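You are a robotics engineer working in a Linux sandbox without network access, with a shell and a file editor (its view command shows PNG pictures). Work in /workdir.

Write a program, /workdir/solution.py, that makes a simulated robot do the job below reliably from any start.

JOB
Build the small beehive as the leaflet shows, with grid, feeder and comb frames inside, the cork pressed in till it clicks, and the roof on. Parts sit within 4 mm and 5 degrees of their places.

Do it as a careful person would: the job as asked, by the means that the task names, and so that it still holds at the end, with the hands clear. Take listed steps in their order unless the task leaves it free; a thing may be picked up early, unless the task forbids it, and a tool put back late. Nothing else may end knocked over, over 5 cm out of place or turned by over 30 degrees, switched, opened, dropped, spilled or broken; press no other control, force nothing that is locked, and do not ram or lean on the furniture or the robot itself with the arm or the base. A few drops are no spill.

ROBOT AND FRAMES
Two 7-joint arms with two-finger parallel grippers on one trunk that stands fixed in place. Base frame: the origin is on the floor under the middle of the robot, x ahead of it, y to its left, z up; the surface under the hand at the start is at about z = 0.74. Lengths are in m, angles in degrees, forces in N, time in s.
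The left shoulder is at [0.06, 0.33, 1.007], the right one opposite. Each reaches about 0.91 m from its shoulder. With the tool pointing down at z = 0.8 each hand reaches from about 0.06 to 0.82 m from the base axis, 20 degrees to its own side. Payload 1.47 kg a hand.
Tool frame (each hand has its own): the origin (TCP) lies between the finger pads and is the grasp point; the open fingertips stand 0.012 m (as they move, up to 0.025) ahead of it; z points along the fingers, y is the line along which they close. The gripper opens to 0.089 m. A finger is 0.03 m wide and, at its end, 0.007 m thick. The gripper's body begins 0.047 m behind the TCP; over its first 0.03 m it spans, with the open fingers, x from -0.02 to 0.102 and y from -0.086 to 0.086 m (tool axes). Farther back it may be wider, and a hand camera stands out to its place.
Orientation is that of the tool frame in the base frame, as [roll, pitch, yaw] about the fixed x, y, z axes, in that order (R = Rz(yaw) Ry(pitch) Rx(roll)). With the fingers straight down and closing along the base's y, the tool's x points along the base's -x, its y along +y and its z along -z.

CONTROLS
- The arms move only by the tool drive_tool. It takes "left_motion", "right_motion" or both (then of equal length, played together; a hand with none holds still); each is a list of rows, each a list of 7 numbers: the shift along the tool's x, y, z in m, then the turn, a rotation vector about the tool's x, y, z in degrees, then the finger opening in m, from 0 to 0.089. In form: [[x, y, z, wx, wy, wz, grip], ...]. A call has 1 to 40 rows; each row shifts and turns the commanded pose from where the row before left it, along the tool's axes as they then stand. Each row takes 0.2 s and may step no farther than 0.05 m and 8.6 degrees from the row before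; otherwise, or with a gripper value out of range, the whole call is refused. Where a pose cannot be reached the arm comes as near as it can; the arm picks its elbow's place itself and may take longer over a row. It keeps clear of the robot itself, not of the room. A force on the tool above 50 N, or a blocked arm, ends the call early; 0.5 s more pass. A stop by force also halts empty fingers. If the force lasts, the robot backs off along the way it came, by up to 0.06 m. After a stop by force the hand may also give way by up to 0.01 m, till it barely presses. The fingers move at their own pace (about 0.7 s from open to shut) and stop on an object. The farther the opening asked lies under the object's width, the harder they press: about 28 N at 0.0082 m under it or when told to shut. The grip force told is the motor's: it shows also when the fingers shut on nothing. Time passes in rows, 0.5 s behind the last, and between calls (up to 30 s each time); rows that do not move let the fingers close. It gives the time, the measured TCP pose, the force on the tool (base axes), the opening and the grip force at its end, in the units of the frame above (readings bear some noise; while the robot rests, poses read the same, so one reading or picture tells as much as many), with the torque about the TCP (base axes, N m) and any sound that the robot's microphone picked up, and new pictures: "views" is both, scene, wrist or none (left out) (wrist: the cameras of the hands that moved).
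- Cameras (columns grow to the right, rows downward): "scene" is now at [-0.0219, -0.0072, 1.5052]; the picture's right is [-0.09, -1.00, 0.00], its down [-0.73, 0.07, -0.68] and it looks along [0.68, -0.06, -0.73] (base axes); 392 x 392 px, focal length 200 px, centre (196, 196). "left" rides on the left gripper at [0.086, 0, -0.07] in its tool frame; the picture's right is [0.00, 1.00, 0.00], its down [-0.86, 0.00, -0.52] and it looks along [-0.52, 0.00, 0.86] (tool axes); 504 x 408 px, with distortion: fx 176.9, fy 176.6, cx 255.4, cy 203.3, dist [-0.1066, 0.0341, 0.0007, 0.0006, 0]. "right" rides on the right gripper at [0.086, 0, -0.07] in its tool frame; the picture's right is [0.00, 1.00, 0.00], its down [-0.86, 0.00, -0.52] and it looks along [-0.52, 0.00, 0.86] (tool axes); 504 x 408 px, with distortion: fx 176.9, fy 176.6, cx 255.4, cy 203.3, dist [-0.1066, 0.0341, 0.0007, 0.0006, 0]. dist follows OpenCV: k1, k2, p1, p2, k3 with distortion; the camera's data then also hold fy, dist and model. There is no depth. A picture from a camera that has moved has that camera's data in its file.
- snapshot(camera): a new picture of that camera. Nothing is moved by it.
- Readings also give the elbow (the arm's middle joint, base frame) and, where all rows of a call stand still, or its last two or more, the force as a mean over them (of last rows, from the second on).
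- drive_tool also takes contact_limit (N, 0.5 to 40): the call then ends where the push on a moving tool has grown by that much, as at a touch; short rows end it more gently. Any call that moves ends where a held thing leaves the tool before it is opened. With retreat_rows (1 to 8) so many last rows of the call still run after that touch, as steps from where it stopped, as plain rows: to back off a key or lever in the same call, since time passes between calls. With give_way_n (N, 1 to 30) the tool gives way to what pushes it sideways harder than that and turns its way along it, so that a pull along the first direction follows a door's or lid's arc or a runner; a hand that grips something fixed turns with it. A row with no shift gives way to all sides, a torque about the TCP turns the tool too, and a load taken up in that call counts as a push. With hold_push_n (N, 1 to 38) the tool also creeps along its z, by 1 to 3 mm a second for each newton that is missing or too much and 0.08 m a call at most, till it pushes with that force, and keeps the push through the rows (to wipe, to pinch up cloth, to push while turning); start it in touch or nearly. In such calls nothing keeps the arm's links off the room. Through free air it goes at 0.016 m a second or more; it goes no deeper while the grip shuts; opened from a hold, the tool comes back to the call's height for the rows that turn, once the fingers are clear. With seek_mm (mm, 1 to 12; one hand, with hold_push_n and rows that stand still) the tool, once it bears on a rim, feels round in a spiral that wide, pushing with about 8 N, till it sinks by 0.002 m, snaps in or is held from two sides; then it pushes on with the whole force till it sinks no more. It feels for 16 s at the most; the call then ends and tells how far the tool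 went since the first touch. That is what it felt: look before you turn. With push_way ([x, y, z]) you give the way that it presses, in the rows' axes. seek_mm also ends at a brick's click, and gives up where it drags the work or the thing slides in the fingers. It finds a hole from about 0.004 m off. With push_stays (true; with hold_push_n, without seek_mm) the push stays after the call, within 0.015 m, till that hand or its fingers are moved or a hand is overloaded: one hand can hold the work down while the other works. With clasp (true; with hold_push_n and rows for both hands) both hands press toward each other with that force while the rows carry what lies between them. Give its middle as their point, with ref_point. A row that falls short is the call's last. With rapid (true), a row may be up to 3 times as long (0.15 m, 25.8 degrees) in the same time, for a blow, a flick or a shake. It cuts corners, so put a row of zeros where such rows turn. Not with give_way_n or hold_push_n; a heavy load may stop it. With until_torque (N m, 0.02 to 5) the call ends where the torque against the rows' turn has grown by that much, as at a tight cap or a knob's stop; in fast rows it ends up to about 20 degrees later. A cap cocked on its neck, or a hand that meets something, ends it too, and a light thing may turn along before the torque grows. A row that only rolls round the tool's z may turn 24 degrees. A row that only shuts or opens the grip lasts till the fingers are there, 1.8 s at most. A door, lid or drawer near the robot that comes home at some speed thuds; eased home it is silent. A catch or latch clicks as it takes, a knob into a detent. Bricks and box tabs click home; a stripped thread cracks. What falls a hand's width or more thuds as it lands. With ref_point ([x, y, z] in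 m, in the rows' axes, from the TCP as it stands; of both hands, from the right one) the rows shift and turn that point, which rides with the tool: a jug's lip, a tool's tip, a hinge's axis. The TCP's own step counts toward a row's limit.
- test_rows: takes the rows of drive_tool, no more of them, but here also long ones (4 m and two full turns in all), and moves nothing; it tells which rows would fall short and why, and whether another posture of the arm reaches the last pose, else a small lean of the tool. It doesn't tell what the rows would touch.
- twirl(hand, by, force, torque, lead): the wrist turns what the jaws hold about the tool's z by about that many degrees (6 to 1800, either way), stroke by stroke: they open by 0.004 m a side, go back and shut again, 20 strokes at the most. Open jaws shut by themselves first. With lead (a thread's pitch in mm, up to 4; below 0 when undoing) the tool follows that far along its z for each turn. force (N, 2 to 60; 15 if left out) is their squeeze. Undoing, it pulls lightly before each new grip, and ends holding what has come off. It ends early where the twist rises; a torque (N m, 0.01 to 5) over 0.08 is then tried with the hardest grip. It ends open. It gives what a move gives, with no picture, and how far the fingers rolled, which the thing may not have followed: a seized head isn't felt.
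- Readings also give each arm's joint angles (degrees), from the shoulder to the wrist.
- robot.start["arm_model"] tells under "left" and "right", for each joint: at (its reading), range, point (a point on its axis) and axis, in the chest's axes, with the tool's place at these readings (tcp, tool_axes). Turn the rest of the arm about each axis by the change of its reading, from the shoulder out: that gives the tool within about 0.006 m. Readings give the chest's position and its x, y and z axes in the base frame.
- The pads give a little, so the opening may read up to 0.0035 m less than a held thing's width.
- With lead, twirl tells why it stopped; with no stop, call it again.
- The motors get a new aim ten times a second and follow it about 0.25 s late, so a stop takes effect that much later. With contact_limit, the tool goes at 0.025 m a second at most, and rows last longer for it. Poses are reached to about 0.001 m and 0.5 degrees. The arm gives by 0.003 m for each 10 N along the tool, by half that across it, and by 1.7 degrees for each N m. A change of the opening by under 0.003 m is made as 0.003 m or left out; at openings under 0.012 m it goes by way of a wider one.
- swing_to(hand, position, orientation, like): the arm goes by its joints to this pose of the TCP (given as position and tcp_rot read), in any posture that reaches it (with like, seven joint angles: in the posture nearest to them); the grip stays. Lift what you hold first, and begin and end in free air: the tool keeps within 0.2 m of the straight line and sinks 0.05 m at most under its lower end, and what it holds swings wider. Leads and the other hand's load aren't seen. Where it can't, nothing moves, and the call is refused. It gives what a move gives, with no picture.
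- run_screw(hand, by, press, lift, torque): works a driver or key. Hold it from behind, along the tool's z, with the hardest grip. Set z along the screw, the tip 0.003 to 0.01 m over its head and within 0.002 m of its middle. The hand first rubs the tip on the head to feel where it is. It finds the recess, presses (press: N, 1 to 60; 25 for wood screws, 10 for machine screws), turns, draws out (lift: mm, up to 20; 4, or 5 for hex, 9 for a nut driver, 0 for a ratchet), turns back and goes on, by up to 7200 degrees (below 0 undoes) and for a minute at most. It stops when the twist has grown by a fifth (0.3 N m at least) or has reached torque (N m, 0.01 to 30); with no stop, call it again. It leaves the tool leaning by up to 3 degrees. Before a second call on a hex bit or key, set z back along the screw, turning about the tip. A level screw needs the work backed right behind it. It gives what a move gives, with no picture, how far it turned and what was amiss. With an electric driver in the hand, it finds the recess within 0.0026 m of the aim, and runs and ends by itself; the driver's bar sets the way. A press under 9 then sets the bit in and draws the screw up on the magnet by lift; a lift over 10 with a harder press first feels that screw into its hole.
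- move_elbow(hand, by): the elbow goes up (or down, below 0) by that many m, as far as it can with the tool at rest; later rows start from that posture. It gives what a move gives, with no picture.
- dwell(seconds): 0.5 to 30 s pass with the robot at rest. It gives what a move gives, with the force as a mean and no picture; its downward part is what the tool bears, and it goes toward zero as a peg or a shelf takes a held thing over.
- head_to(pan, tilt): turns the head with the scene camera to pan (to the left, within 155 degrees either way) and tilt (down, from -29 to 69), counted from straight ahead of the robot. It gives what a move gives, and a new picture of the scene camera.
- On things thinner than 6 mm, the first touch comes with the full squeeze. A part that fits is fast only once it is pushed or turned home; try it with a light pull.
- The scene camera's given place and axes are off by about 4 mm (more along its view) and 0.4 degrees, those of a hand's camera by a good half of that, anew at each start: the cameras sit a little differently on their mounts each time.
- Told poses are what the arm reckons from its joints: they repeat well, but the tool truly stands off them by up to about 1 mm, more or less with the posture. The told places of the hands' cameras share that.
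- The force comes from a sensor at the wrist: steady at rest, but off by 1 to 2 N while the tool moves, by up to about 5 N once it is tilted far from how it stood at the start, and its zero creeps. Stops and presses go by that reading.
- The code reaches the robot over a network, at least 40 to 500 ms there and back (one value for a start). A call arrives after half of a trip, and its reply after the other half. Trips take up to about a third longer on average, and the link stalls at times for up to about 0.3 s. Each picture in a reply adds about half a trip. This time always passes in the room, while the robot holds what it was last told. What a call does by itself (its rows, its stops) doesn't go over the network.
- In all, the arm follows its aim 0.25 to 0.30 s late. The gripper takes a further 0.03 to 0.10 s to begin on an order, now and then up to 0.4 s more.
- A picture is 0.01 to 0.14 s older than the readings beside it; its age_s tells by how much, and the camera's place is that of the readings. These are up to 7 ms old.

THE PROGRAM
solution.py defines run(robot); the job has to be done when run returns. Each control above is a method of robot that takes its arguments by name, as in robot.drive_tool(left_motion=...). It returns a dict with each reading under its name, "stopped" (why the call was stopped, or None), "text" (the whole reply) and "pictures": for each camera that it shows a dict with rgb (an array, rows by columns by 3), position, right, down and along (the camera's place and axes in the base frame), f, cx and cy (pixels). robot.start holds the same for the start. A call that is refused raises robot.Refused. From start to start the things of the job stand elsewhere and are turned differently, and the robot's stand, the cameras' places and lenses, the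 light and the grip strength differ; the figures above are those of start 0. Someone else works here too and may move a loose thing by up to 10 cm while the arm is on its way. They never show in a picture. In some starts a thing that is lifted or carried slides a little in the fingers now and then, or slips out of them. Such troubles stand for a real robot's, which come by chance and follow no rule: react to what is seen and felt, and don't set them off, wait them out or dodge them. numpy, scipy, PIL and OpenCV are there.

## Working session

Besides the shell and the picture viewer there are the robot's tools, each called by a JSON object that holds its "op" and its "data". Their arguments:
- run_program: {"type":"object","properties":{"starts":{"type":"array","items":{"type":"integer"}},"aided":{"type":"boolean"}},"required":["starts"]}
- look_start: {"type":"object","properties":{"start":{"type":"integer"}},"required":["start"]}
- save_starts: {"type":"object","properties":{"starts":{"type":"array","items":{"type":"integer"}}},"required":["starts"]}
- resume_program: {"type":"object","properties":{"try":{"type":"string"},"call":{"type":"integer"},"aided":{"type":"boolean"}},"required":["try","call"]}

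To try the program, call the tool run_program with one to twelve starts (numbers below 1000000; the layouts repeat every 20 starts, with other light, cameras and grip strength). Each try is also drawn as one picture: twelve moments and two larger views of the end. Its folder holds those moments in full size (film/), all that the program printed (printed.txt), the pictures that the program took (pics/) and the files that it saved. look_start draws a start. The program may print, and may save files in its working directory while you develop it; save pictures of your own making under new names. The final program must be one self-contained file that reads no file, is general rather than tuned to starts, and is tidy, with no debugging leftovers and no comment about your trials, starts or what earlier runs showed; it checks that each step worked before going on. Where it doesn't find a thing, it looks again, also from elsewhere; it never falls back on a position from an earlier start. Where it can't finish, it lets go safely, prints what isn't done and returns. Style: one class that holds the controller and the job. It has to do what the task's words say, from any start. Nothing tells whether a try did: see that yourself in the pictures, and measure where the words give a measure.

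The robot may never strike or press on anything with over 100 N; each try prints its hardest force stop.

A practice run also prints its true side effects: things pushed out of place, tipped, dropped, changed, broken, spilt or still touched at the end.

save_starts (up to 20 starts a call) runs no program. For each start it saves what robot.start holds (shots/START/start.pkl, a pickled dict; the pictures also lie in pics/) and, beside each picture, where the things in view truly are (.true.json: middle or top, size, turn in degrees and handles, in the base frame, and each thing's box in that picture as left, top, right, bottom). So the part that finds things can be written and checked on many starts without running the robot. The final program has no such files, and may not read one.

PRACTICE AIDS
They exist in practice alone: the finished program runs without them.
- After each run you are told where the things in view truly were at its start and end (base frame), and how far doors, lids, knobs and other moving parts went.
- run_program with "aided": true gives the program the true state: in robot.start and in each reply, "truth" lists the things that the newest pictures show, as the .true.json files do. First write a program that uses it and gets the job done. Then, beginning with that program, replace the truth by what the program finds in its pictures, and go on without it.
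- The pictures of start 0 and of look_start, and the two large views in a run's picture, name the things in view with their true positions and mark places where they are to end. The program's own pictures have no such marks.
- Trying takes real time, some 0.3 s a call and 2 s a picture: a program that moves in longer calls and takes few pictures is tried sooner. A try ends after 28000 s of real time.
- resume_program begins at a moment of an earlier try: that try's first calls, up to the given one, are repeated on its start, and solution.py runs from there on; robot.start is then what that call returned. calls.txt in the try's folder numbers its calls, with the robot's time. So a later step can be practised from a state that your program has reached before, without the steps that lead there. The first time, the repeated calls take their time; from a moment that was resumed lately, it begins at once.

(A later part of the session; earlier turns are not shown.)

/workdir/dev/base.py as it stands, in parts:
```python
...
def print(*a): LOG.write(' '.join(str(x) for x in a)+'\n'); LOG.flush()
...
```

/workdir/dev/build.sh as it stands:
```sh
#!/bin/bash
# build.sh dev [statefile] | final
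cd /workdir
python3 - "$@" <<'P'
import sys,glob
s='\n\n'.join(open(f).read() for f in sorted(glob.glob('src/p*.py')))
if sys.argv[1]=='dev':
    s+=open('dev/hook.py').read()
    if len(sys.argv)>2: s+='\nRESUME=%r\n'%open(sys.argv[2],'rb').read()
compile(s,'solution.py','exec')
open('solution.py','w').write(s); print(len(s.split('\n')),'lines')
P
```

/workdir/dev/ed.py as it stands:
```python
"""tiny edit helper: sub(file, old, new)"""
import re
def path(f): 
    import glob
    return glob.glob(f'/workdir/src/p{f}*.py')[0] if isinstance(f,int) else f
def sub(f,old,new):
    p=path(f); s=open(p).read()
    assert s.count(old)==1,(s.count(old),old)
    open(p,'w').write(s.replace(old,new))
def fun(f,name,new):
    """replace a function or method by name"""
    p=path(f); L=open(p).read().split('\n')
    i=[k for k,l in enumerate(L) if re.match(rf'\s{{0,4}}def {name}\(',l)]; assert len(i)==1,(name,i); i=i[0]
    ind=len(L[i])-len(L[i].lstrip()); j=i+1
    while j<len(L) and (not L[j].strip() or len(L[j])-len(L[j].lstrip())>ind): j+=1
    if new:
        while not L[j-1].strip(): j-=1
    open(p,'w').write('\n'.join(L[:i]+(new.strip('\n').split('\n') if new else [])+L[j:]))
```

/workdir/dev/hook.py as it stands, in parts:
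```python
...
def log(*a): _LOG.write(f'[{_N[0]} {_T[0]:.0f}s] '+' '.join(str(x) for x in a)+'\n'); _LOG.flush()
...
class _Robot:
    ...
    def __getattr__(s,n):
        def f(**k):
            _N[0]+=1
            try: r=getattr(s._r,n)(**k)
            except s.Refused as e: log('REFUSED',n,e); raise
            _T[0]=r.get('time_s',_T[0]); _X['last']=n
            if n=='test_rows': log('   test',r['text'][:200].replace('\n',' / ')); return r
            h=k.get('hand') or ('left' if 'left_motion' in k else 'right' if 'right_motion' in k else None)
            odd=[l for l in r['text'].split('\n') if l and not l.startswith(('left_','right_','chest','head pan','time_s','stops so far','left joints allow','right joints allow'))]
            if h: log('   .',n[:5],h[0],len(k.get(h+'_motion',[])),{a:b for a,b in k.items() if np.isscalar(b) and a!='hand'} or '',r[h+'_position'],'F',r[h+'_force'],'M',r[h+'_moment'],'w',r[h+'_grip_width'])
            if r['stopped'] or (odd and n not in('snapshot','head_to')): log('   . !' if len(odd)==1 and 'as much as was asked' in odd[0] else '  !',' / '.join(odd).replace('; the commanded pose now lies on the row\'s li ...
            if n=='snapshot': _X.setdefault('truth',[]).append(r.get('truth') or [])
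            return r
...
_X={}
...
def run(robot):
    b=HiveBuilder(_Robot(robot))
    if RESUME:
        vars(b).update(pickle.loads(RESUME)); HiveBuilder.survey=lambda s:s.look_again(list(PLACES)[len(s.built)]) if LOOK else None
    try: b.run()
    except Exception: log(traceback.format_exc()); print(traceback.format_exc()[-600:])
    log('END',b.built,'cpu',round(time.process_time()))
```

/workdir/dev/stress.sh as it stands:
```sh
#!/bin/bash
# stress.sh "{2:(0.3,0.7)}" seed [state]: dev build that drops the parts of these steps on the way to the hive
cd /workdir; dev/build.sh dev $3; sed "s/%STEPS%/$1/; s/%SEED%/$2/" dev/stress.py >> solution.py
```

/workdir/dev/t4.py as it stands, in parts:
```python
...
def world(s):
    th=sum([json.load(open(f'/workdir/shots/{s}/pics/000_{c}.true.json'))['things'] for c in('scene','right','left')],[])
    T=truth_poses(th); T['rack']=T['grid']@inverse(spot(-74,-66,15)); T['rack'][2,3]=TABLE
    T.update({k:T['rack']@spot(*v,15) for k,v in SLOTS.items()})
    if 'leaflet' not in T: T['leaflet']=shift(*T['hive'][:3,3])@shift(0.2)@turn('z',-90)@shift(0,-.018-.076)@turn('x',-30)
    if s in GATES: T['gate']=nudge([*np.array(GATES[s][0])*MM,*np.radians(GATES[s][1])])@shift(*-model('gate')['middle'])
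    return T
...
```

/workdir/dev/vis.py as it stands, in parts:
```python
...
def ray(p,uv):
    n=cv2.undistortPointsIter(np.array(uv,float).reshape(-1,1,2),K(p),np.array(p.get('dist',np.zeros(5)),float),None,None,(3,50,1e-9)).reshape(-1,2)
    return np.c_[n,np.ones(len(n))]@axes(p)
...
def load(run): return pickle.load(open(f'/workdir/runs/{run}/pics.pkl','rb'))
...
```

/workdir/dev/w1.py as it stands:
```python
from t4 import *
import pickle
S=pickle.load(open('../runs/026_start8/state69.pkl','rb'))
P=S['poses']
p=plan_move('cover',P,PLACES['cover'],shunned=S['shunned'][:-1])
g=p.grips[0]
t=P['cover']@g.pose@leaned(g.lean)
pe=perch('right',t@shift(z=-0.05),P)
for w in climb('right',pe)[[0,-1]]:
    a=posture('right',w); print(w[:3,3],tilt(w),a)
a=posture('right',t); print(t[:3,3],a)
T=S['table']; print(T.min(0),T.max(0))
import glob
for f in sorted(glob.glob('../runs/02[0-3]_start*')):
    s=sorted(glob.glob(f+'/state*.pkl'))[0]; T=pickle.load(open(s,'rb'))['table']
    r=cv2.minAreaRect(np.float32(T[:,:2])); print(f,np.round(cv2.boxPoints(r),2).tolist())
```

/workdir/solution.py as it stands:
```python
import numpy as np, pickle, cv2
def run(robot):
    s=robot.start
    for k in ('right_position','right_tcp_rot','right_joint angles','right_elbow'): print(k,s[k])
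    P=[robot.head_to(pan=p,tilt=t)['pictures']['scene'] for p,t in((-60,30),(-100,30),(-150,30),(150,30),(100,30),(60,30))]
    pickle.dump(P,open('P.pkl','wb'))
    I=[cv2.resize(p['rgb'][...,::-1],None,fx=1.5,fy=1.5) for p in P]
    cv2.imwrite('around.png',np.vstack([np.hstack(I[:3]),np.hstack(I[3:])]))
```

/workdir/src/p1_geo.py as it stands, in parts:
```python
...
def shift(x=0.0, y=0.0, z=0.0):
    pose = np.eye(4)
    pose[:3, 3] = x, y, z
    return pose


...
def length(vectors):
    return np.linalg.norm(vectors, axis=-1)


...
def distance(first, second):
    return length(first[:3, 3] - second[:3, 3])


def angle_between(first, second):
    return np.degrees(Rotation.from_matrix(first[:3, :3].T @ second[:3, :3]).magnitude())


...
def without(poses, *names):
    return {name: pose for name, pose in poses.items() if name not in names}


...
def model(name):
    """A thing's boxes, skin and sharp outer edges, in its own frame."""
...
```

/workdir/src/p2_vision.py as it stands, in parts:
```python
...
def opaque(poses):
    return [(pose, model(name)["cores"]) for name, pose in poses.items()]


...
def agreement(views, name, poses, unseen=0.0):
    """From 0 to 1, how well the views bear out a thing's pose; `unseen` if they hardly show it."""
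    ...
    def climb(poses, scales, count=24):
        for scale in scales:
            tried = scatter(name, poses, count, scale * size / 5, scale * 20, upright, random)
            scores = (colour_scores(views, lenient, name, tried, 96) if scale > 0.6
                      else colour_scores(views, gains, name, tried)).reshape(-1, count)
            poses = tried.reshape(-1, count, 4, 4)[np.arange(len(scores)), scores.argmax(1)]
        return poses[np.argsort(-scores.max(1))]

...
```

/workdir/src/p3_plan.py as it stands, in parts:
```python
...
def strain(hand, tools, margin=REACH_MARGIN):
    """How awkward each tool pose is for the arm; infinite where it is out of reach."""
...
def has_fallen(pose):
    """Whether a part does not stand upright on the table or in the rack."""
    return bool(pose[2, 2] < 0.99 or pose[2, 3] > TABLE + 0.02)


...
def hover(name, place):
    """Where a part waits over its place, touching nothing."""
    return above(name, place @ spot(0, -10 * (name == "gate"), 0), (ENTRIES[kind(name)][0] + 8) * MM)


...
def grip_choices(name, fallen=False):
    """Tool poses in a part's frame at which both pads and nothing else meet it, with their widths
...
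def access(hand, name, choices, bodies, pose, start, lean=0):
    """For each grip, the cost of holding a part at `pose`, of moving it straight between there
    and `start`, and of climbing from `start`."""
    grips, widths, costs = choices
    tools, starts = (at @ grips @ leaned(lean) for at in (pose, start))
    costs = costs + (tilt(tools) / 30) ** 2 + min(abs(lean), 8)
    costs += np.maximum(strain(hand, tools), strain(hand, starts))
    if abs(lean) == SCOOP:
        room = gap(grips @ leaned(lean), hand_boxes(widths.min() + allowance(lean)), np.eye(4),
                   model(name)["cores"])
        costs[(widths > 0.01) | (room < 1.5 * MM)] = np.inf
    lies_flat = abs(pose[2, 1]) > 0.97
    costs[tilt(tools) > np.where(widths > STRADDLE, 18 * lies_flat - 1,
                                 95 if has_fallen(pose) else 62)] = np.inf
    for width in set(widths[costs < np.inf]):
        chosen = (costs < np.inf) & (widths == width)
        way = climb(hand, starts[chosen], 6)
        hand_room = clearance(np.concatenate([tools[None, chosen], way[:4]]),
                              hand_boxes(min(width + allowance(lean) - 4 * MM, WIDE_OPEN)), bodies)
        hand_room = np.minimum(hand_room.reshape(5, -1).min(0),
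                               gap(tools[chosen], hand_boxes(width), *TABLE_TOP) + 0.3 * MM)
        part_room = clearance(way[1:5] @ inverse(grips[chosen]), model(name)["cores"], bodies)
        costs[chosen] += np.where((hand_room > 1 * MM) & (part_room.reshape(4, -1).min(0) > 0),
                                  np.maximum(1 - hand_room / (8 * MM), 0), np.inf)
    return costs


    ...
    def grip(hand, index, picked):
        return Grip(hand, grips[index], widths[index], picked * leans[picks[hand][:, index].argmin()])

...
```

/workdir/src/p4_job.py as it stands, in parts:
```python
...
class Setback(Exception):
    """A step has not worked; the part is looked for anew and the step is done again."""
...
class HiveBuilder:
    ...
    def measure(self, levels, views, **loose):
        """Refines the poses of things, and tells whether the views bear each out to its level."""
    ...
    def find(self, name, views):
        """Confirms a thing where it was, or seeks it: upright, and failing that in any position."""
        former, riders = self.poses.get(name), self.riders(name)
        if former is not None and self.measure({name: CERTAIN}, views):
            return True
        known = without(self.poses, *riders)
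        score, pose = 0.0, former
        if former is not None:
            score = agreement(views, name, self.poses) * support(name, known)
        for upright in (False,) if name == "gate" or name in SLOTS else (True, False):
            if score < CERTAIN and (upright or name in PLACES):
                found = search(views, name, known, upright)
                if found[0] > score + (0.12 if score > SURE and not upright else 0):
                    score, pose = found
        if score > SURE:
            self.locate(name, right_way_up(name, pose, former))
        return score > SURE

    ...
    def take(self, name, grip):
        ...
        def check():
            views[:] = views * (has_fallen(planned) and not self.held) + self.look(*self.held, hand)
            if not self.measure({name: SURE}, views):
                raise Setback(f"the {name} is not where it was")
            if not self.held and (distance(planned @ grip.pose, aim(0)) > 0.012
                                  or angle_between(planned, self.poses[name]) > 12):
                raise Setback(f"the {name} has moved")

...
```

View /workdir/runs/027_start8/around.png

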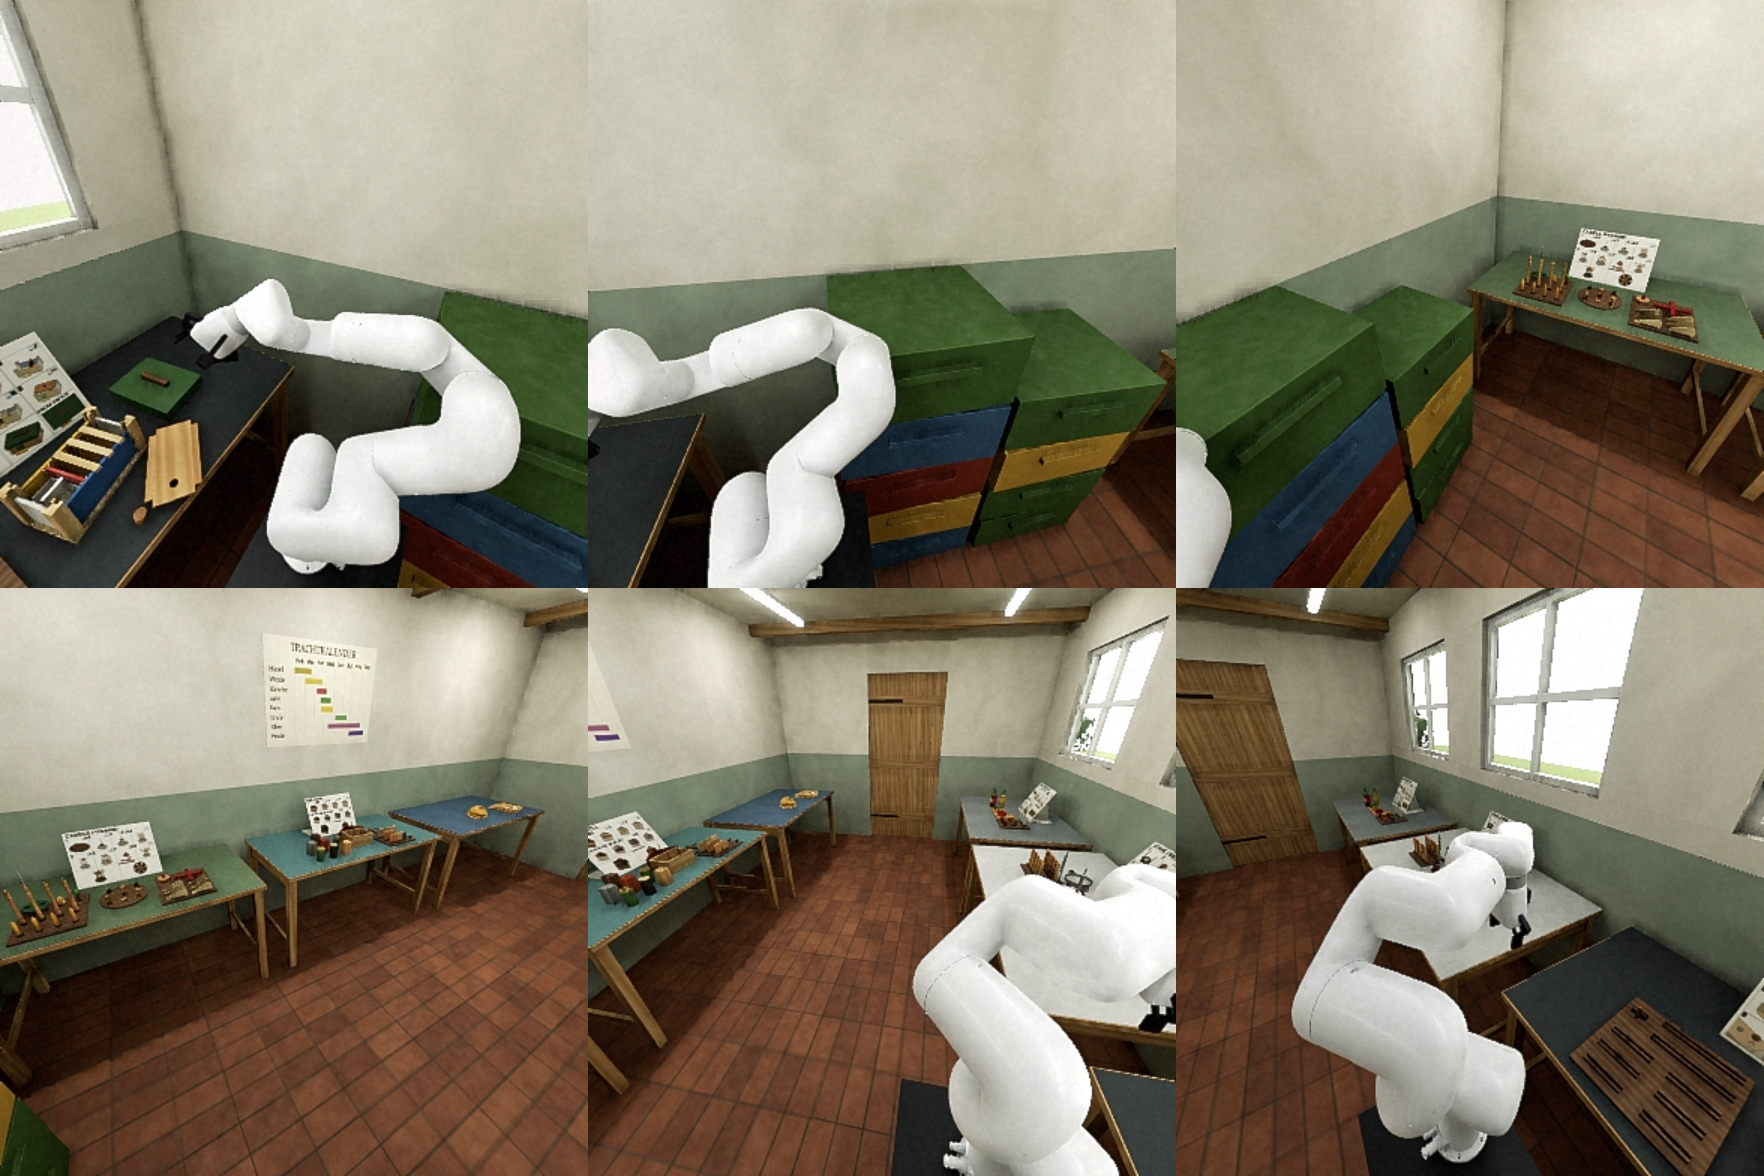

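```bash
cd /workdir/dev && export OMP_NUM_THREADS=1 OPENBLAS_NUM_THREADS=1 PYTHONPATH=.:$PYTHONPATH; cat > w2.py <<'E'
from vis import *
P=pickle.load(open('../runs/027_start8/P.pkl','rb'))
def hit(p,uv,ax,v):
    r=ray(p,np.array(uv)/1.5)[0]; o=np.array(p['position']); return (o+r*(v-o[ax])/r[ax]).round(3)
b=hit(P[1],(970-588,545),2,0); print('floor corner',b, hit(P[1],(880-588,565),2,0), hit(P[2],(1415-1176,520),2,0),hit(P[2],(1378-1176,585),2,0))
t=hit(P[1],(1035-588,338),1,b[1]); print('top',t,hit(P[1],(895-588,350),1,b[1]))
print('back left',hit(P[1],(828-588,275),2,t[2]),hit(P[0],(443,293),2,t[2]),hit(P[0],(420,385),2,t[2]))
s=pickle.load(open('../shots/8/start.pkl','rb'))
for j in s['arm_model']['right']['joints'] if 'joints' in s['arm_model']['right'] else s['arm_model']['right']: print(j)
E
python3 w2.py
```

```text
floor corner [-0.576 -0.532  0.   ] [-0.187 -0.535  0.   ] [-0.58  -0.564  0.   ] [-0.341 -0.551  0.   ]
top [-0.548 -0.532  1.122] [-0.222 -0.532  1.136]
back left [-0.088 -0.943  1.122] [-0.073 -0.916  1.122] [-0.073 -0.518  1.122]
at
range
point
axis
slides
tcp
tool_axes
```

```bash
cd /workdir/dev && export OMP_NUM_THREADS=1 OPENBLAS_NUM_THREADS=1 PYTHONPATH=.:$PYTHONPATH; cat tr.py | head -20
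(python3 t4.py 0 1 2 3 4 5 6 7 8 9 > /tmp/t4a_old.txt &) ; python3 t4.py 10 11 12 13 14 15 16 17 18 19 > /tmp/t4b_old.txt; sleep 5; cat /tmp/t4a_old.txt /tmp/t4b_old.txt
```

```text
"""dev helpers: load the sources, truth poses"""
import sys,glob,json,pickle,time
sys.path.insert(0,'/workdir/dev')
import vis
for f in sorted(glob.glob('/workdir/src/p*.py')): exec(compile(open(f).read(),f,'exec'))
NAMES={'hive floor':'hive','yellow hive wall':'yellow wall','blue hive wall':'blue wall','white hive wall':'white wall','red queen grid':'grid','comb frame':'frame','green entrance gate':'gate','bee feeder':'feeder','inner cover':'cover','hive roof':'roof','cork':'cork','panel board':'rack','leaflet':'leaflet'}
def truth_poses(things):
    out={};seen=set();cnt={}
    for t in things:
        k=(t['name'],tuple(t['centre']))
        if k in seen or t['name'] not in NAMES: continue
        seen.add(k); n=NAMES[t['name']]
        if n in('white wall','frame'): cnt[n]=cnt.get(n,0)+1; n+=f' {cnt[n]}'
        R=turn('z',t['yaw'])
        if n=='leaflet': R=R@shift(0,-0.018,0)@turn('x',-30)
        if n=='gate':
            if t['tilt'] in(90,83): continue
            R=R@turn('x',t['tilt'])
        out[n]=shift(*t['centre'])@R@shift(*-model(n)['middle'])
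    return out
0: yel 1.5 r15|bll 0.4 l0|wh2 0.1 l0|wh1 0.1 r0|grd 0.1 l0|fer 0.4 l8|fr2 0.4 r0|fr1 0.6 r0|fr3 1.0 l8|gae 6.0 l5w44>r0w18|cor 0.5 r0|cok 0.4 l0|rof 0.0 r0| 19
1: yel 0.0 l0|bll 1.4 l15|wh1 0.1 r0|wh2 0.1 l0|grd 0.2 l8|fer 0.4 r8|fr2 0.5 r0|fr3 0.6 l0|fr1 0.6 r0|cor 0.3 r0|cok 0.6 r8|rof 0.0 r0| 17
2: yel 1.9 l23|bll inf |wh1 3.0 r23|wh2 1.3 l15|grd 7.5 l30>r8|fer 1.4 r0|fr2 0.9 r8|fr1 1.3 r15|fr3 1.7 l15|gae 6.3 l2w44>r15w18|cor 1.4 r8|cok 0.7 r8|rof 2.1 r15| 12
3: yel 0.0 r0|bll 0.1 r8|wh2 0.0 r0|wh1 0.1 r0|grd 0.0 r0|fer 0.3 r8|fr3 0.4 r0|fr2 0.6 r0|fr1 0.6 r0|cor 0.3 r0|cok inf |rof inf | 17
4: yel 0.7 l8|bll inf |wh1 0.7 r15|wh2 0.0 l0|grd 0.5 l8|fer 0.4 r8|fr2 0.4 r0|fr1 0.5 l0|fr3 0.5 l0|gae 7.6 l40w3>r8w18|cor 0.2 r0|cok inf |rof 0.0 r0| 16
5: yel 0.0 r0|bll 0.1 r0|wh2 0.0 r0|wh1 0.0 r0|grd 0.0 r0|fer 0.3 r8|fr3 0.4 r0|fr2 0.5 r0|fr1 0.5 r0|cor 0.2 r0|cok 0.6 r8|rof inf | 15
6: yel 0.0 l0|bll 0.3 l8|wh1 0.0 r0|wh2 0.1 l0|grd 0.1 l0|fer 0.3 l8|fr3 0.4 l0|fr2 0.6 r0|fr1 0.6 r0|gae 5.4 l2w44>r8w18|cor 0.3 r0|cok 0.6 l0|rof 0.1 r0| 18
7: yel 0.1 r0|bll 0.1 r0|wh1 0.0 r0|wh2 0.0 r0|grd 0.0 r0|fer 0.3 r8|fr1 0.4 r0|fr2 0.5 r0|fr3 0.5 r0|gae 6.2 l10w44>r15w18|cor 0.6 r0|cok 0.7 r8|rof 0.0 r0| 19
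8: yel 1.8 r15|bll 1.2 l15|wh1 0.1 r0|wh2 1.8 r15|grd 0.4 r8|fer 0.3 r8|fr2 0.4 r0|fr3 0.5 r0|fr1 0.5 r0|gae inf |cor 0.0 r0|cok 0.5 r0|rof inf | 16
9: yel 0.0 l0|bll 0.1 l0|wh2 0.1 l0|wh1 0.1 l0|grd 0.0 l0|fer 0.4 l8|fr3 0.4 l0|fr2 0.6 r0|fr1 0.6 r0|gae 6.7 l33w3>r8w18|cor 0.3 r0|cok inf |rof 3.6 r8L| 20
10: yel 0.0 l0|bll 0.7 l8|wh2 0.2 l8|wh1 0.1 l0|grd 0.1 l0|fer 0.3 l8|fr3 0.5 l0|fr2 0.6 l0|fr1 0.6 l0|gae 5.5 l5w44>r8w18|cor 0.1 l0|cok 0.4 r0|rof 0.0 r0| 20
11: yel 7.1 l30>r15|bll 0.7 l8|wh2 0.2 l8|wh1 0.2 r8|grd 0.5 l8|fer 0.4 r8|fr2 0.5 r0|fr1 0.6 r0|fr3 0.7 r8|gae inf |cor 0.4 r0|cok 0.7 l8|rof 0.2 r0| 17
12: yel 0.7 l15|bll 2.5 l23|wh1 0.0 l0|wh2 7.5 l30>r8|grd 1.1 l15|fer 0.3 r7|fr2 0.4 r0|fr1 0.5 r0|fr3 1.1 r15|gae inf |cor 0.5 r0|cok 0.5 r0|rof 0.0 r0| 16
13: yel 0.1 l0|bll 2.4 l23|wh1 1.6 r15|wh2 0.1 l0|grd 0.8 l15|fer 0.4 r8|fr2 0.5 r0|fr3 0.7 l8|fr1 0.7 l0|cor 0.1 r0|cok inf |rof 0.0 r0| 13
14: yel 0.7 l15|bll 7.6 l23>r8|wh1 0.2 r0|wh2 0.6 l15|grd 1.0 r15|fer 0.3 r8|fr2 0.4 r0|fr1 0.6 r0|fr3 0.8 r8|gae 5.4 l2w44>r8w18|cor 0.1 r0|cok 0.4 r0|rof 0.0 r0| 17
15: yel 0.5 r0|bll 0.4 l0|wh2 0.1 l0|wh1 0.1 r0|grd 0.1 l0|fer 0.4 l8|fr3 0.4 r0|fr2 0.5 r0|fr1 0.6 r0|gae 6.0 l2w44>r8w18|cor 0.6 r0|cok 0.4 l0|rof 0.0 r0| 21
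16: yel 0.5 l0|bll 0.4 l0|wh2 0.1 l0|wh1 0.1 l0|grd 0.1 l0|fer 0.3 l8|fr3 0.5 l0|fr2 0.6 r0|fr1 0.6 r0|gae 5.5 l6w44>r15w18|cor 0.6 r0|cok 0.4 l0|rof 0.0 r0| 19
17: yel 0.0 l0|bll 0.7 r15|wh1 0.1 r0|wh2 0.1 l0|grd 0.2 r8|fer 0.4 r8|fr3 0.4 r0|fr2 0.6 r0|fr1 0.6 r0|gae 5.7 l0w44>r8w18|cor 0.3 r0|cok 0.7 r0|rof 0.0 r0| 19
18: yel 0.6 r0|bll 0.5 l0|wh1 0.1 r0|wh2 0.5 r8|grd 0.1 r0|fer 0.4 r8|fr3 0.4 r0|fr2 0.6 r0|fr1 0.6 r0|gae 6.3 l9w44>r8w18|cor 0.6 r0|cok 0.4 l0|rof inf | 20
19: yel 0.0 l0|bll 0.0 l0|wh2 0.0 l0|wh1 0.1 r0|grd 0.0 l0|fer 0.3 l8|fr3 0.4 l0|fr2 0.6 r0|fr1 0.6 r0|gae 6.2 l9w44>r8w18|cor 0.3 r0|cok 0.4 r0|rof 0.0 r0| 21
```

```bash
cd /workdir/dev && export OMP_NUM_THREADS=1 OPENBLAS_NUM_THREADS=1 PYTHONPATH=.:$PYTHONPATH; cat > w3.py <<'E'
from t4 import *
for s,name in ((9,'cork'),(3,'cork'),(5,'roof'),(8,'roof'),(18,'roof')):
    T=world(s)
    for n in PLACES:
        if n==name: break
        T[n]=T['hive']@PLACES[n]
    b=opaque(without(T,name)); f=grip_choices(name)
    for h in HANDS:
        print(s,name,h,T[name][:3,3].round(4),has_fallen(T[name]),access(h,name,f,b,T[name],shift(z=.015)@T[name]).min(),access(h,name,f,b,T['hive']@PLACES[name],T['hive']@hover(name,PLACES[name])).min())
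    print({n:round(float(gap(T[name],model(name)['cores'],p,model(n)['cores'])[0]),3) for n,p in T.items() if n in('hive','leaflet','roof','rack','cork')})
E
python3 w3.py
```

```text
9 cork left [ 0.668 -0.023  0.74 ] False inf 0.225
9 cork right [ 0.668 -0.023  0.74 ] False inf 0.225
{'hive': 0.055, 'roof': 0.222, 'cork': -0.018, 'rack': 0.133, 'leaflet': 0.011}
3 cork left [ 0.638 -0.262  0.74 ] False inf 0.8652873101735985
3 cork right [ 0.638 -0.262  0.74 ] False inf 0.225
{'hive': 0.037, 'roof': 0.104, 'cork': -0.018, 'rack': 0.203, 'leaflet': -0.007}
5 roof left [ 0.584  -0.528   0.7405] False inf 0.5111630724224033
5 roof right [ 0.584  -0.528   0.7405] False inf 0.0
{'hive': 0.063, 'roof': -0.048, 'cork': 0.119, 'rack': 0.373, 'leaflet': -0.004}
8 roof left [ 0.698  -0.433   0.7405] False inf 0.9737761851168014
8 roof right [ 0.698  -0.433   0.7405] False inf 0.0
{'hive': 0.076, 'roof': -0.048, 'cork': 0.254, 'rack': 0.376, 'leaflet': -0.029}
18 roof left [ 0.621  -0.448   0.7405] False inf 0.6648434152703485
18 roof right [ 0.621  -0.448   0.7405] False inf 0.0
{'hive': 0.045, 'roof': -0.048, 'cork': 0.221, 'rack': 0.317, 'leaflet': -0.036}
```

```bash
cd /workdir/dev && export OMP_NUM_THREADS=1 OPENBLAS_NUM_THREADS=1 PYTHONPATH=.:$PYTHONPATH; cp -r ../src src_bak7; python3 - <<'E'
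from ed import *
sub(4,'''            if not self.held and (distance(planned @ grip.pose, aim(0)) > 0.012
                                  or angle_between(planned, self.poses[name]) > 12):
                raise Setback(f"the {name} has moved")''','''            moved = distance(planned @ grip.pose, self.poses[name] @ grip.pose)
            if not self.held and (moved > 0.012 or angle_between(planned, self.poses[name]) > 12):
                raise Setback(f"the {name} has moved")''')
sub(3,'''    costs += np.maximum(strain(hand, tools), strain(hand, starts))
''','''    costs += np.maximum(strain(hand, tools), strain(hand, starts))
    descent = climb(hand, shift(z=0.055) @ starts @ shift(z=-0.05), 4)[1:]
    costs[strain(hand, descent, margin=0).max(0) == np.inf] = np.inf
''')
sub('hook.py',"""            _T[0]=r.get('time_s',_T[0]); _X['last']=n
""","""            _T[0]=r.get('time_s',_T[0]); _X['last']=n
            if 'right_elbow' in r and _B[0] is not None and _B[0].table is not None:
                tb=_B[0].table.min(0); _X['stack']=min(_X.get('stack',(9,)),(round(float(length(np.maximum(np.array(r['right_elbow'])-[tb[0]-.435,tb[1]+.235,1.125],0))),3),_N[0],r['right_elbow']))
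""")
sub('hook.py',"log('END',b.built,'cpu',round(time.process_time()))","log('END',b.built,'cpu',round(time.process_time()),'stack',_X.get('stack'))")
E
(python3 t4.py 0 1 2 3 4 5 6 7 8 9 > /tmp/t4a.txt &) ; python3 t4.py 10 11 12 13 14 15 16 17 18 19 > /tmp/t4b.txt; sleep 8; diff <(cat /tmp/t4a_old.txt /tmp/t4b_old.txt | sed 's/| [0-9]*$//' | tr '|' '\n') <(cat /tmp/t4a.txt /tmp/t4b.txt| sed 's/| [0-9]*$//'| tr '|' '\n'); sed -i '/^import glob/,$d' w1.py; python3 w1.py; cat sm.sh
```

```text
[ 0.36758057 -0.37551109  0.87513059] 51.89691485289645 {'joints': array([-37.62055005, -25.86662457,  -0.        , 168.83438504,  69.54105704,  55.10207419, 138.9854546 ]), 'spare': np.float64(0.45200986287257006), 'elbow': array([-0.00383369, -0.28080496,  1.29358402]), 'wrist': array([ 0.2085798 , -0.44450677,  1.06681614])}
[ 0.38779498 -0.39563485  1.06      ] 51.89691485289645 {'joints': array([-44.33381633, -41.03218149,  -0.        , 150.25990386,  53.20091153,  76.04239008, 169.93301304]), 'spare': np.float64(0.35716893993954696), 'elbow': array([-0.04926422, -0.22324754,  1.26252012]), 'wrist': array([ 0.2003385 , -0.46711241,  1.22289883])}
[ 0.39646311 -0.3487934   0.77427667] {'joints': array([-25.94716198,   3.807354  ,   0.        , 162.19172464,  97.21366146,  48.02918785, 111.66106471]), 'spare': np.float64(0.4176405246061937), 'elbow': array([ 0.12461236, -0.36143983,  1.29589803]), 'wrist': array([ 0.26675723, -0.43060631,  0.98228636])}
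[ 0.36 -0.76  0.74] [1.04 0.56 0.74]
#!/bin/bash
# short summary of run logs
for d in "$@"; do echo "== $d"; grep -E 'SETBACK|END|Trace|Error|  ! |INPLACE.*False' $d/log.txt | grep -vE '\. !|heard: snap' | sed -E "s/END \[.*('[a-z 0-9]+')\]/END \1/; s/out of reach, approached as far as the arm can//; s/; the commanded pose.*//" | cut -c1-170 | head -${N:-12}; grep ' lower ' $d/log.txt | awk '{print $4($5=="wall"?$6:$5)}' | sed 's/from//' | uniq -c | awk '$1>1{printf "%s:%s ",$2,$1}'; echo; done
```

```bash
cd /workdir && dev/build.sh dev runs/024_start8/state462.pkl
```

```text
1947 lines
```

{"op": "resume_program", "data": {"try": "024_start8", "call": 462, "aided": true}}

```text
start 8: the program ran to its end; ended at 1477 s after 193 calls; force stops 0; side effects: none; picture: runs/028_start8/film.png
truly, at the start (base frame, m): hive floor middle [0.642, -0.154, 0.807], turned 104.0 degrees; yellow hive wall middle [0.627, 0.14, 0.8], turned -86.0 degrees; blue hive wall middle [0.691, 0.144, 0.8], turned -86.0 degrees; white hive wall middle [0.55, 0.249, 0.8], turned -86.0 degrees; white hive wall middle [0.561, 0.101, 0.8], turned -86.0 degrees; red queen grid middle [0.485, 0.244, 0.799], turned -86.0 degrees; comb frame middle [0.495, 0.097, 0.796], turned -86.0 degrees; comb frame middle [0.419, 0.24, 0.796], turned -86.0 degrees; comb frame middle [0.429, 0.092, 0.796], turned -86.0 degrees; green entrance gate middle [0.653, 0.401, 0.745], turned -66.0 degrees; bee feeder middle [0.453, -0.052, 0.782], turned -120.0 degrees; inner cover middle [0.47, -0.436, 0.753], turned 93.0 degrees; hive roof middle [0.698, -0.433, 0.775], turned -172.0 degrees; cork middle [0.413, -0.169, 0.752], turned -138.0 degrees; panel board middle [0.556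, 0.175, 0.771], turned -86.0 degrees
truly, at the end (base frame, m): hive floor middle [0.608, -0.149, 0.807], turned 106.0 degrees; yellow hive wall middle [0.655, -0.135, 0.8], turned 106.0 degrees; blue hive wall middle [0.537, -0.168, 0.8], turned 106.0 degrees; white hive wall middle [0.567, -0.055, 0.8], turned -165.0 degrees; green entrance gate middle [0.681, -0.169, 0.788], turned 106.0 degrees; hive roof middle [0.595, -0.154, 0.87], turned -75.0 degrees
Setback: the cork is not where it was.
The hive is built.
```

```bash
cd /workdir; dev/sm.sh runs/028*; grep -E "plan|took|INPLACE|SETBACK" runs/028_start8/log.txt | cut -c1-200; dev/build.sh dev runs/024_start9/state424.pkl
```

```text
== runs/028_start8
[92 1234s] SETBACK the cork is not where it was
[193 1477s] END 'roof' cpu 109 stack (0.283, 20, [0.0059, -0.317, 1.2989])
cover:2 
[32 1076s]  plan cover 17.0 right w6 lean38 (-9.4 -76.8 3.0 -88.7 17.7 -17.7) left w22 lean0 (5.4 -0.0 36.2 -178.5 0.0 23.5)
[41 1127s]  took cover w 0.0061 force 27.4
[43 1131s]  plan cover 5.4 right w6 lean0 (-9.4 -76.8 3.0 -88.7 17.7 -17.7) left w22 lean0 (5.4 -0.0 36.2 -178.5 0.0 23.5)
[57 1159s]  took cover w 0.0221 force 27.9
[61 1168s]  plan cover 0.6 left w22 lean0 (5.4 -0.0 36.2 -178.5 0.0 23.5)
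[83 1203s] INPLACE cover True (0.1 -0.4 0.5 0.0 0.3 0.2) truth [-1.1 -0.3  1. ] yaw 0 tilt 0
[83 1203s]  plan cork 0.4 left w28 lean0 (-0.0 0.0 35.3 90.0 155.9 -0.0)
[92 1234s] SETBACK the cork is not where it was
[124 1302s]  plan cork 0.4 left w28 lean0 (-0.0 0.0 35.3 109.6 142.8 -0.0)
[133 1349s]  took cork w 0.0288 force 27.5
[135 1354s]  plan cork 0.4 left w29 lean0 (-0.0 0.0 35.3 109.6 142.8 -0.0)
[159 1411s] INPLACE cork True (-1.3 0.5 -0.0 0.0 -0.1 0.1) truth [-1.8  0.6  0. ] yaw 13 tilt 0
[159 1411s]  plan roof 0.1 right w20 lean0 (-0.0 0.0 75.5 0.0 180.0 0.0)
[170 1434s]  took roof w 0.0198 force 27.9
[172 1438s]  plan roof 0.1 right w20 lean0 (-0.0 0.0 75.5 0.0 180.0 0.0)
[190 1470s] INPLACE roof True (1.3 0.3 -0.2 -0.3 -0.1 -0.2) truth [1.4 1.3 0.5] yaw -1 tilt 0
1947 lines
```

{"op": "resume_program", "data": {"try": "024_start9", "call": 424, "aided": true}}

```text
start 9: the program ran to its end; ended at 1164 s after 151 calls; force stops 0; side effects: none; picture: runs/029_start9/film.png
truly, at the start (base frame, m): hive floor middle [0.509, -0.044, 0.807], turned -98.0 degrees; yellow hive wall middle [0.551, 0.249, 0.8], turned -100.0 degrees; blue hive wall middle [0.613, 0.238, 0.8], turned -100.0 degrees; white hive wall middle [0.503, 0.373, 0.8], turned -100.0 degrees; white hive wall middle [0.477, 0.228, 0.8], turned -100.0 degrees; red queen grid middle [0.438, 0.385, 0.799], turned -100.0 degrees; comb frame middle [0.412, 0.239, 0.796], turned -100.0 degrees; comb frame middle [0.373, 0.397, 0.796], turned -100.0 degrees; comb frame middle [0.347, 0.251, 0.796], turned -100.0 degrees; green entrance gate middle [0.695, 0.349, 0.754], turned 152.0 degrees; bee feeder middle [0.345, -0.067, 0.782], turned -7.0 degrees; inner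 cover middle [0.39, -0.361, 0.753], turned -70.0 degrees; hive roof middle [0.594, -0.383, 0.775], turned 92.0 degrees; cork middle [0.668, -0.023, 0.752], turned 84.0 degrees; panel board middle [0.49, 0.301, 0.771], turned -100.0 degrees
truly, at the end (base frame, m): hive floor middle [0.51, -0.045, 0.807], turned -98.0 degrees; yellow hive wall middle [0.463, -0.04, 0.8], turned -97.0 degrees; white hive wall middle [0.513, -0.148, 0.8], turned -8.0 degrees; green entrance gate middle [0.452, 0.002, 0.788], turned -97.0 degrees; hive roof middle [0.526, -0.046, 0.87], turned 83.0 degrees; panel board middle [0.49, 0.301, 0.771], turned -100.0 degrees
The hive is built.
```

```bash
cd /workdir && dev/sm.sh runs/029*; cat dev/stress.py; dev/stress.sh "{12:(0.1,0.5)}" 1 runs/025_start3/state514.pkl
```

```text
== runs/029_start9
[151 1164s] END 'roof' cpu 84 stack (0.29, 19, [-0.0322, -0.2912, 1.2871])


# forced drops (dev only)
DROP_STEPS=%STEPS%; DROP_SEED=%SEED%
_fe=HiveBuilder.ferry; _dropped=set()
def _ferry_drop(s,h,*stops):
    k=len(s.built); name=s.held[h][0]
    if k in _dropped or k not in DROP_STEPS or (name=='gate' and len(stops)<2): return _fe(s,h,*stops)
    _dropped.add(k)
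    r=np.random.default_rng([DROP_SEED,k,int(abs(s.robot.start['left_position'][0])*1e4)]); f=r.uniform(*DROP_STEPS[k])
    way=low_route(h,*s.held[h][:2],[s.tool(h),*stops],s.poses)
    if way is None: return _fe(s,h,*stops)
    s.drive(h,way[:int(f*len(way))+1]); s.held.clear(); log('FORCED DROP',name,round(f,2),p6(s.poses[name]))
    s.set_fingers(h,s.width(h)+0.006); s.call('dwell',seconds=1.0)
    raise Setback(f'the {name} was dropped on purpose')
HiveBuilder.ferry=_ferry_drop
1947 lines
```

{"op": "resume_program", "data": {"try": "025_start3", "call": 514, "aided": true}}

```text
start 3: the program ran to its end; ended at 1438 s after 215 calls; force stops 0; side effects: none; picture: runs/030_start3/film.png
truly, at the start (base frame, m): hive floor middle [0.5, -0.196, 0.807], turned -89.0 degrees; yellow hive wall middle [0.561, 0.059, 0.8], turned -89.0 degrees; blue hive wall middle [0.624, 0.06, 0.8], turned -89.0 degrees; white hive wall middle [0.49, 0.172, 0.8], turned -89.0 degrees; white hive wall middle [0.492, 0.024, 0.8], turned -89.0 degrees; red queen grid middle [0.424, 0.171, 0.799], turned -89.0 degrees; comb frame middle [0.426, 0.023, 0.796], turned -89.0 degrees; comb frame middle [0.358, 0.17, 0.796], turned -89.0 degrees; comb frame middle [0.36, 0.022, 0.796], turned -89.0 degrees; green entrance gate middle [0.664, 0.2, 0.75], turned 163.0 degrees; bee feeder middle [0.329, -0.247, 0.782], turned -67.0 degrees; inner cover middle [0.324, -0.519, 0.753], turned -92.0 degrees; hive roof middle [0.56, -0.49, 0.775], turned -112.0 degrees; cork middle [0.638, -0.262, 0.752], turned 176.0 degrees; panel board middle [0.491, 0.098, 0.771], turned -89.0 degrees
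truly, at the end (base frame, m): hive floor middle [0.501, -0.196, 0.807], turned -88.0 degrees; yellow hive wall middle [0.452, -0.196, 0.8], turned -88.0 degrees; white hive wall middle [0.52, -0.297, 0.8], turned -178.0 degrees; white hive wall middle [0.513, -0.093, 0.8], turned -178.0 degrees; green entrance gate middle [0.436, -0.157, 0.788], turned -88.0 degrees; inner cover middle [0.516, -0.195, 0.858], turned -88.0 degrees; hive roof middle [0.568, -0.494, 0.775], turned -111.0 degrees; cork middle [0.518, -0.262, 0.857], turned -169.0 degrees
Setback: the roof has left the fingers.
Setback: the roof is not where it was.
Setback: the roof is not where it was.
Setback: the roof is not where it was.
Setback: the roof is not where it was.
Stopped: the roof could not be built in. Not done: roof.
```

```bash
cd /workdir && grep -vE "^\[[0-9]+ [0-9]+s\]    \." runs/030_start3/log.txt | cut -c1-200 | tail -62; grep -B6 "left the fingers" runs/030_start3/log.txt | cut -c1-250; cat dev/zz.py
```

```text
[31 1042s]  find m1 cork True (550.4 -260.8 861.7 0.6 -2.6 -151.1) 0.93
[31 1042s] STEP cork cpu 25
[31 1042s]  plan cork 0.4 right w28 lean0 (0.0 0.0 35.3 142.8 109.6 -0.0)
[34 1078s]  m2 r | cork 0.97 (0.3 0.9 0.1 0.0 0.1 0.1) 
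[37 1082s]  m3 rr | cork 0.97 (0.1 0.2 0.5 -0.4 0.2 -0.0) 
[39 1085s]  took cork w 0.0289 force 28.3
[41 1089s]  plan cork 0.4 right w29 lean0 (0.0 0.0 35.3 142.8 109.6 -0.0)
[41 1089s]  route 3
[46 1107s]    test every row is in reach
[48 1107s]  m4 rl | cork 0.73 (-0.2 -0.7 -0.0 0.0 -0.0 -0.0) | hive 0.89 (0.4 -0.1 0.0 0.0 0.0 0.0) 
[51 1113s]  lower cork from (-0.2 -0.6 12.5 0.3 -0.1 -0.1) to (0.1 0.5 1.3 -0.4 -0.3 0.5) F [-0.1, -0.5, -0.1]
[51 1113s]  felt cork True (-0.6 0.6 1.3 -0.4 -0.3 0.5) truth [-0.4 -0.9 29. ] yaw 8 tilt 1
[53 1113s]  m5 rl | cork 0.77 (-0.1 -0.4 -0.3 -0.1 0.0 0.0) | hive 0.88 (0.1 0.1 0.0 0.0 0.0 0.0) 
[53 1113s]  seated cork True (-0.7 0.1 1.0 -0.4 -0.3 0.4) truth [ 0.2 -0.1  2. ] yaw 8 tilt 2
[59 1127s]   ! heard: snap / stopped in row 33 (right hand): the force on the tool changed by as much as was asked ['heard']
[63 1130s]  m6 rl | cork 0.89 (-0.1 0.0 0.2 0.0 -0.0 0.0) | hive 0.89 (-0.0 0.2 0.0 0.0 0.0 0.0) 
[65 1137s] INPLACE cork True (-0.5 0.1 0.2 0.0 -0.0 -0.0) truth [-0.4 -0.9  0. ] yaw 9 tilt 0
[65 1137s] STEP roof cpu 53
[65 1137s]  plan roof 0.0 right w20 lean0 (0.0 -0.0 75.5 -180.0 0.0 0.0)
[71 1148s]  m7 r | roof 0.97 (-0.0 0.5 0.0 0.0 0.0 -0.0) 
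[74 1152s]  m8 r | roof 0.97 (-0.4 -0.4 0.0 0.0 0.0 -0.0) 
[76 1156s]  took roof w 0.02 force 28.0
[78 1159s]   ! heard: thud / stopped in row 10 (right hand): the held thing left the tool; the commanded pose is now the measured one ['heard']
[78 1159s] SETBACK the roof has left the fingers
[111 1216s]  find m9 hive True (500.6 -195.8 809.0 0.0 0.0 -88.1) 0.84
[111 1216s]  find m9 rack True (490.4 99.4 771.5 0.0 0.0 -89.0) 0.84
[111 1216s]  find m9 leaflet True (761.2 -102.5 875.4 -24.2 22.7 -84.4) 0.86
[111 1216s]  find m9 roof True (565.7 -490.2 790.0 0.2 0.0 68.6) 0.23
[111 1216s] INPLACE roof False (296.3 40.5 -79.5 0.2 0.2 156.8) truth [300.   42.3 -94.5] yaw -23 tilt 0
[111 1216s] INPLACE roof False (-296.3 -40.5 -79.5 0.2 -0.1 -23.2) truth [-300.   -42.3  -94.5] yaw -23 tilt 0
[111 1216s]  plan roof 0.0 right w20 lean0 (-0.0 0.0 75.5 0.0 180.0 0.0)
[114 1233s]  m10 r | roof 0.40 (-0.7 -2.4 0.0 0.0 -0.0 -0.1) FAIL
[114 1233s] SETBACK the roof is not where it was
[144 1284s]  find m11 hive True (500.6 -195.9 809.0 0.0 0.0 -88.1) 0.86
[144 1284s]  find m11 rack True (490.5 99.4 771.5 0.0 0.0 -89.0) 0.83
[144 1284s]  find m11 leaflet True (761.2 -102.3 875.5 -24.3 22.7 -84.4) 0.87
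[144 1284s]  find m11 roof True (566.0 -490.7 790.0 0.2 0.0 68.6) 0.22
[144 1284s] INPLACE roof False (296.7 40.7 -79.5 0.2 0.2 156.8) truth [300.   42.3 -94.5] yaw -23 tilt 0
[144 1284s] INPLACE roof False (-296.7 -40.7 -79.5 0.2 -0.1 -23.2) truth [-300.   -42.3  -94.5] yaw -23 tilt 0
[144 1284s]  plan roof 2.1 right w20 lean0 (-7.7 0.0 78.5 0.0 157.5 0.0)
[147 1300s]  m12 r | roof 0.29 (1.2 3.9 0.0 -0.0 -0.0 0.1) FAIL
[147 1300s] SETBACK the roof is not where it was
[177 1351s]  find m13 hive True (500.6 -195.8 809.0 0.0 0.0 -88.1) 0.85
[177 1351s]  find m13 rack True (490.5 99.4 771.5 0.0 0.0 -89.0) 0.84
[177 1351s]  find m13 leaflet True (761.3 -102.6 875.5 -24.2 22.7 -84.4) 0.86
[177 1351s]  find m13 roof True (566.2 -490.5 790.0 0.2 0.0 68.6) 0.22
[177 1351s] INPLACE roof False (296.5 40.9 -79.5 0.2 0.2 156.8) truth [300.   42.3 -94.5] yaw -23 tilt 0
[177 1351s] INPLACE roof False (-296.5 -40.9 -79.5 0.2 -0.1 -23.2) truth [-300.   -42.3  -94.5] yaw -23 tilt 0
[177 1351s]  plan roof 2.1 right w20 lean0 (7.7 0.0 78.5 -0.0 -157.5 -0.0)
[180 1366s]  m14 r | roof 0.35 (2.3 -1.5 -0.0 -0.0 -0.0 -0.2) FAIL
[180 1366s] SETBACK the roof is not where it was
[210 1417s]  find m15 hive True (500.7 -195.8 809.0 0.0 0.0 -88.1) 0.85
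[210 1417s]  find m15 rack True (490.5 99.4 771.5 0.0 0.0 -89.0) 0.84
[210 1417s]  find m15 leaflet True (761.4 -102.6 875.5 -24.2 22.7 -84.4) 0.85
[210 1417s]  find m15 roof True (566.2 -490.5 790.0 0.2 0.0 68.6) 0.22
[210 1417s] INPLACE roof False (296.6 40.9 -79.5 0.2 0.2 156.8) truth [300.   42.3 -94.5] yaw -23 tilt 0
[210 1417s] INPLACE roof False (-296.6 -40.9 -79.5 0.2 -0.1 -23.2) truth [-300.   -42.3  -94.5] yaw -23 tilt 0
[210 1417s]  plan roof 4.1 right w20 lean0 (-0.0 0.0 75.5 0.0 180.0 0.0)
[213 1434s]  m16 r | roof 0.34 (-0.4 2.4 -0.0 -0.0 0.0 -0.0) FAIL
[213 1434s] SETBACK the roof is not where it was
[213 1434s] SETBACK the roof could not be built in
[215 1438s] END ['yellow wall', 'blue wall', 'white wall 2', 'white wall 1', 'grid', 'feeder', 'frame 3', 'frame 2', 'frame 1', 'gate', 'cover', 'cork'] cpu 100 stack (0.349, 98, [-0.033, -0.2901, 1.2
[75 1154s]    . drive r 3 {'contact_limit': 6} [0.5594, -0.4914, 0.8157] F [0.2, -0.6, -0.3] M [0.12, 0.04, 0.03] w 0.0304
[76 1156s]    . drive r 1  [0.5594, -0.4915, 0.8159] F [-0.2, -0.9, 0.4] M [0.1, -0.01, -0.07] w 0.02
[76 1156s]  took roof w 0.02 force 28.0
[77 1157s]    . drive r 1 {'contact_limit': 15} [0.5602, -0.4911, 0.831] F [0.0, -0.6, -3.1] M [0.11, 0.01, 0.01] w 0.02
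[78 1159s]    . drive r 10  [0.5585, -0.4916, 0.9682] F [0.0, -0.4, 0.1] M [0.11, 0.01, 0.03] w 0.0
[78 1159s]   ! heard: thud / stopped in row 10 (right hand): the held thing left the tool; the commanded pose is now the measured one ['heard']
[78 1159s] SETBACK the roof has left the fingers
"""zz.py run name half i j ... : zoomed overlays about one part -> view/a.png"""
from tr import *
ims=[]; n=sys.argv[2]; h=int(sys.argv[3]); f=max(1,160//h)
for i in sys.argv[4:]:
    d=mload(sys.argv[1],i,True); P=d['after']['poses']
    for v in d['views']:
        u=project(v,middle(n,P[n])[None])[0]
        if not in_picture(v,u): continue
        v['image']=255*(np.clip(v['image'],0,255)/255)**0.7
        im=overlay(v,P,f,[n]); im=im if v['camera']=='scene' else im[::-1,::-1]
        im=cv2.getRectSubPix(np.ascontiguousarray(im),(2*h*f,2*h*f),tuple(((u*f).round()+.5).tolist()))
        ims.append(im if v['camera']=='scene' else im[::-1,::-1])
vis.save('a',vis.grid(ims,min(4,len(ims))))
```

```bash
cd /workdir/dev && python3 - <<'E'
from ed import *
sub(4,'''        if former is not None and self.measure({name: CERTAIN}, views):
            return True
''','''        if (former is not None and self.measure({name: CERTAIN}, views)
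                and agreement(views, name, self.poses) > CERTAIN):
            return True
''')
E
cd ..; dev/stress.sh "{12:(0.5,0.9)}" 1 runs/030_start3/state78.pkl
```

```text
1948 lines
```

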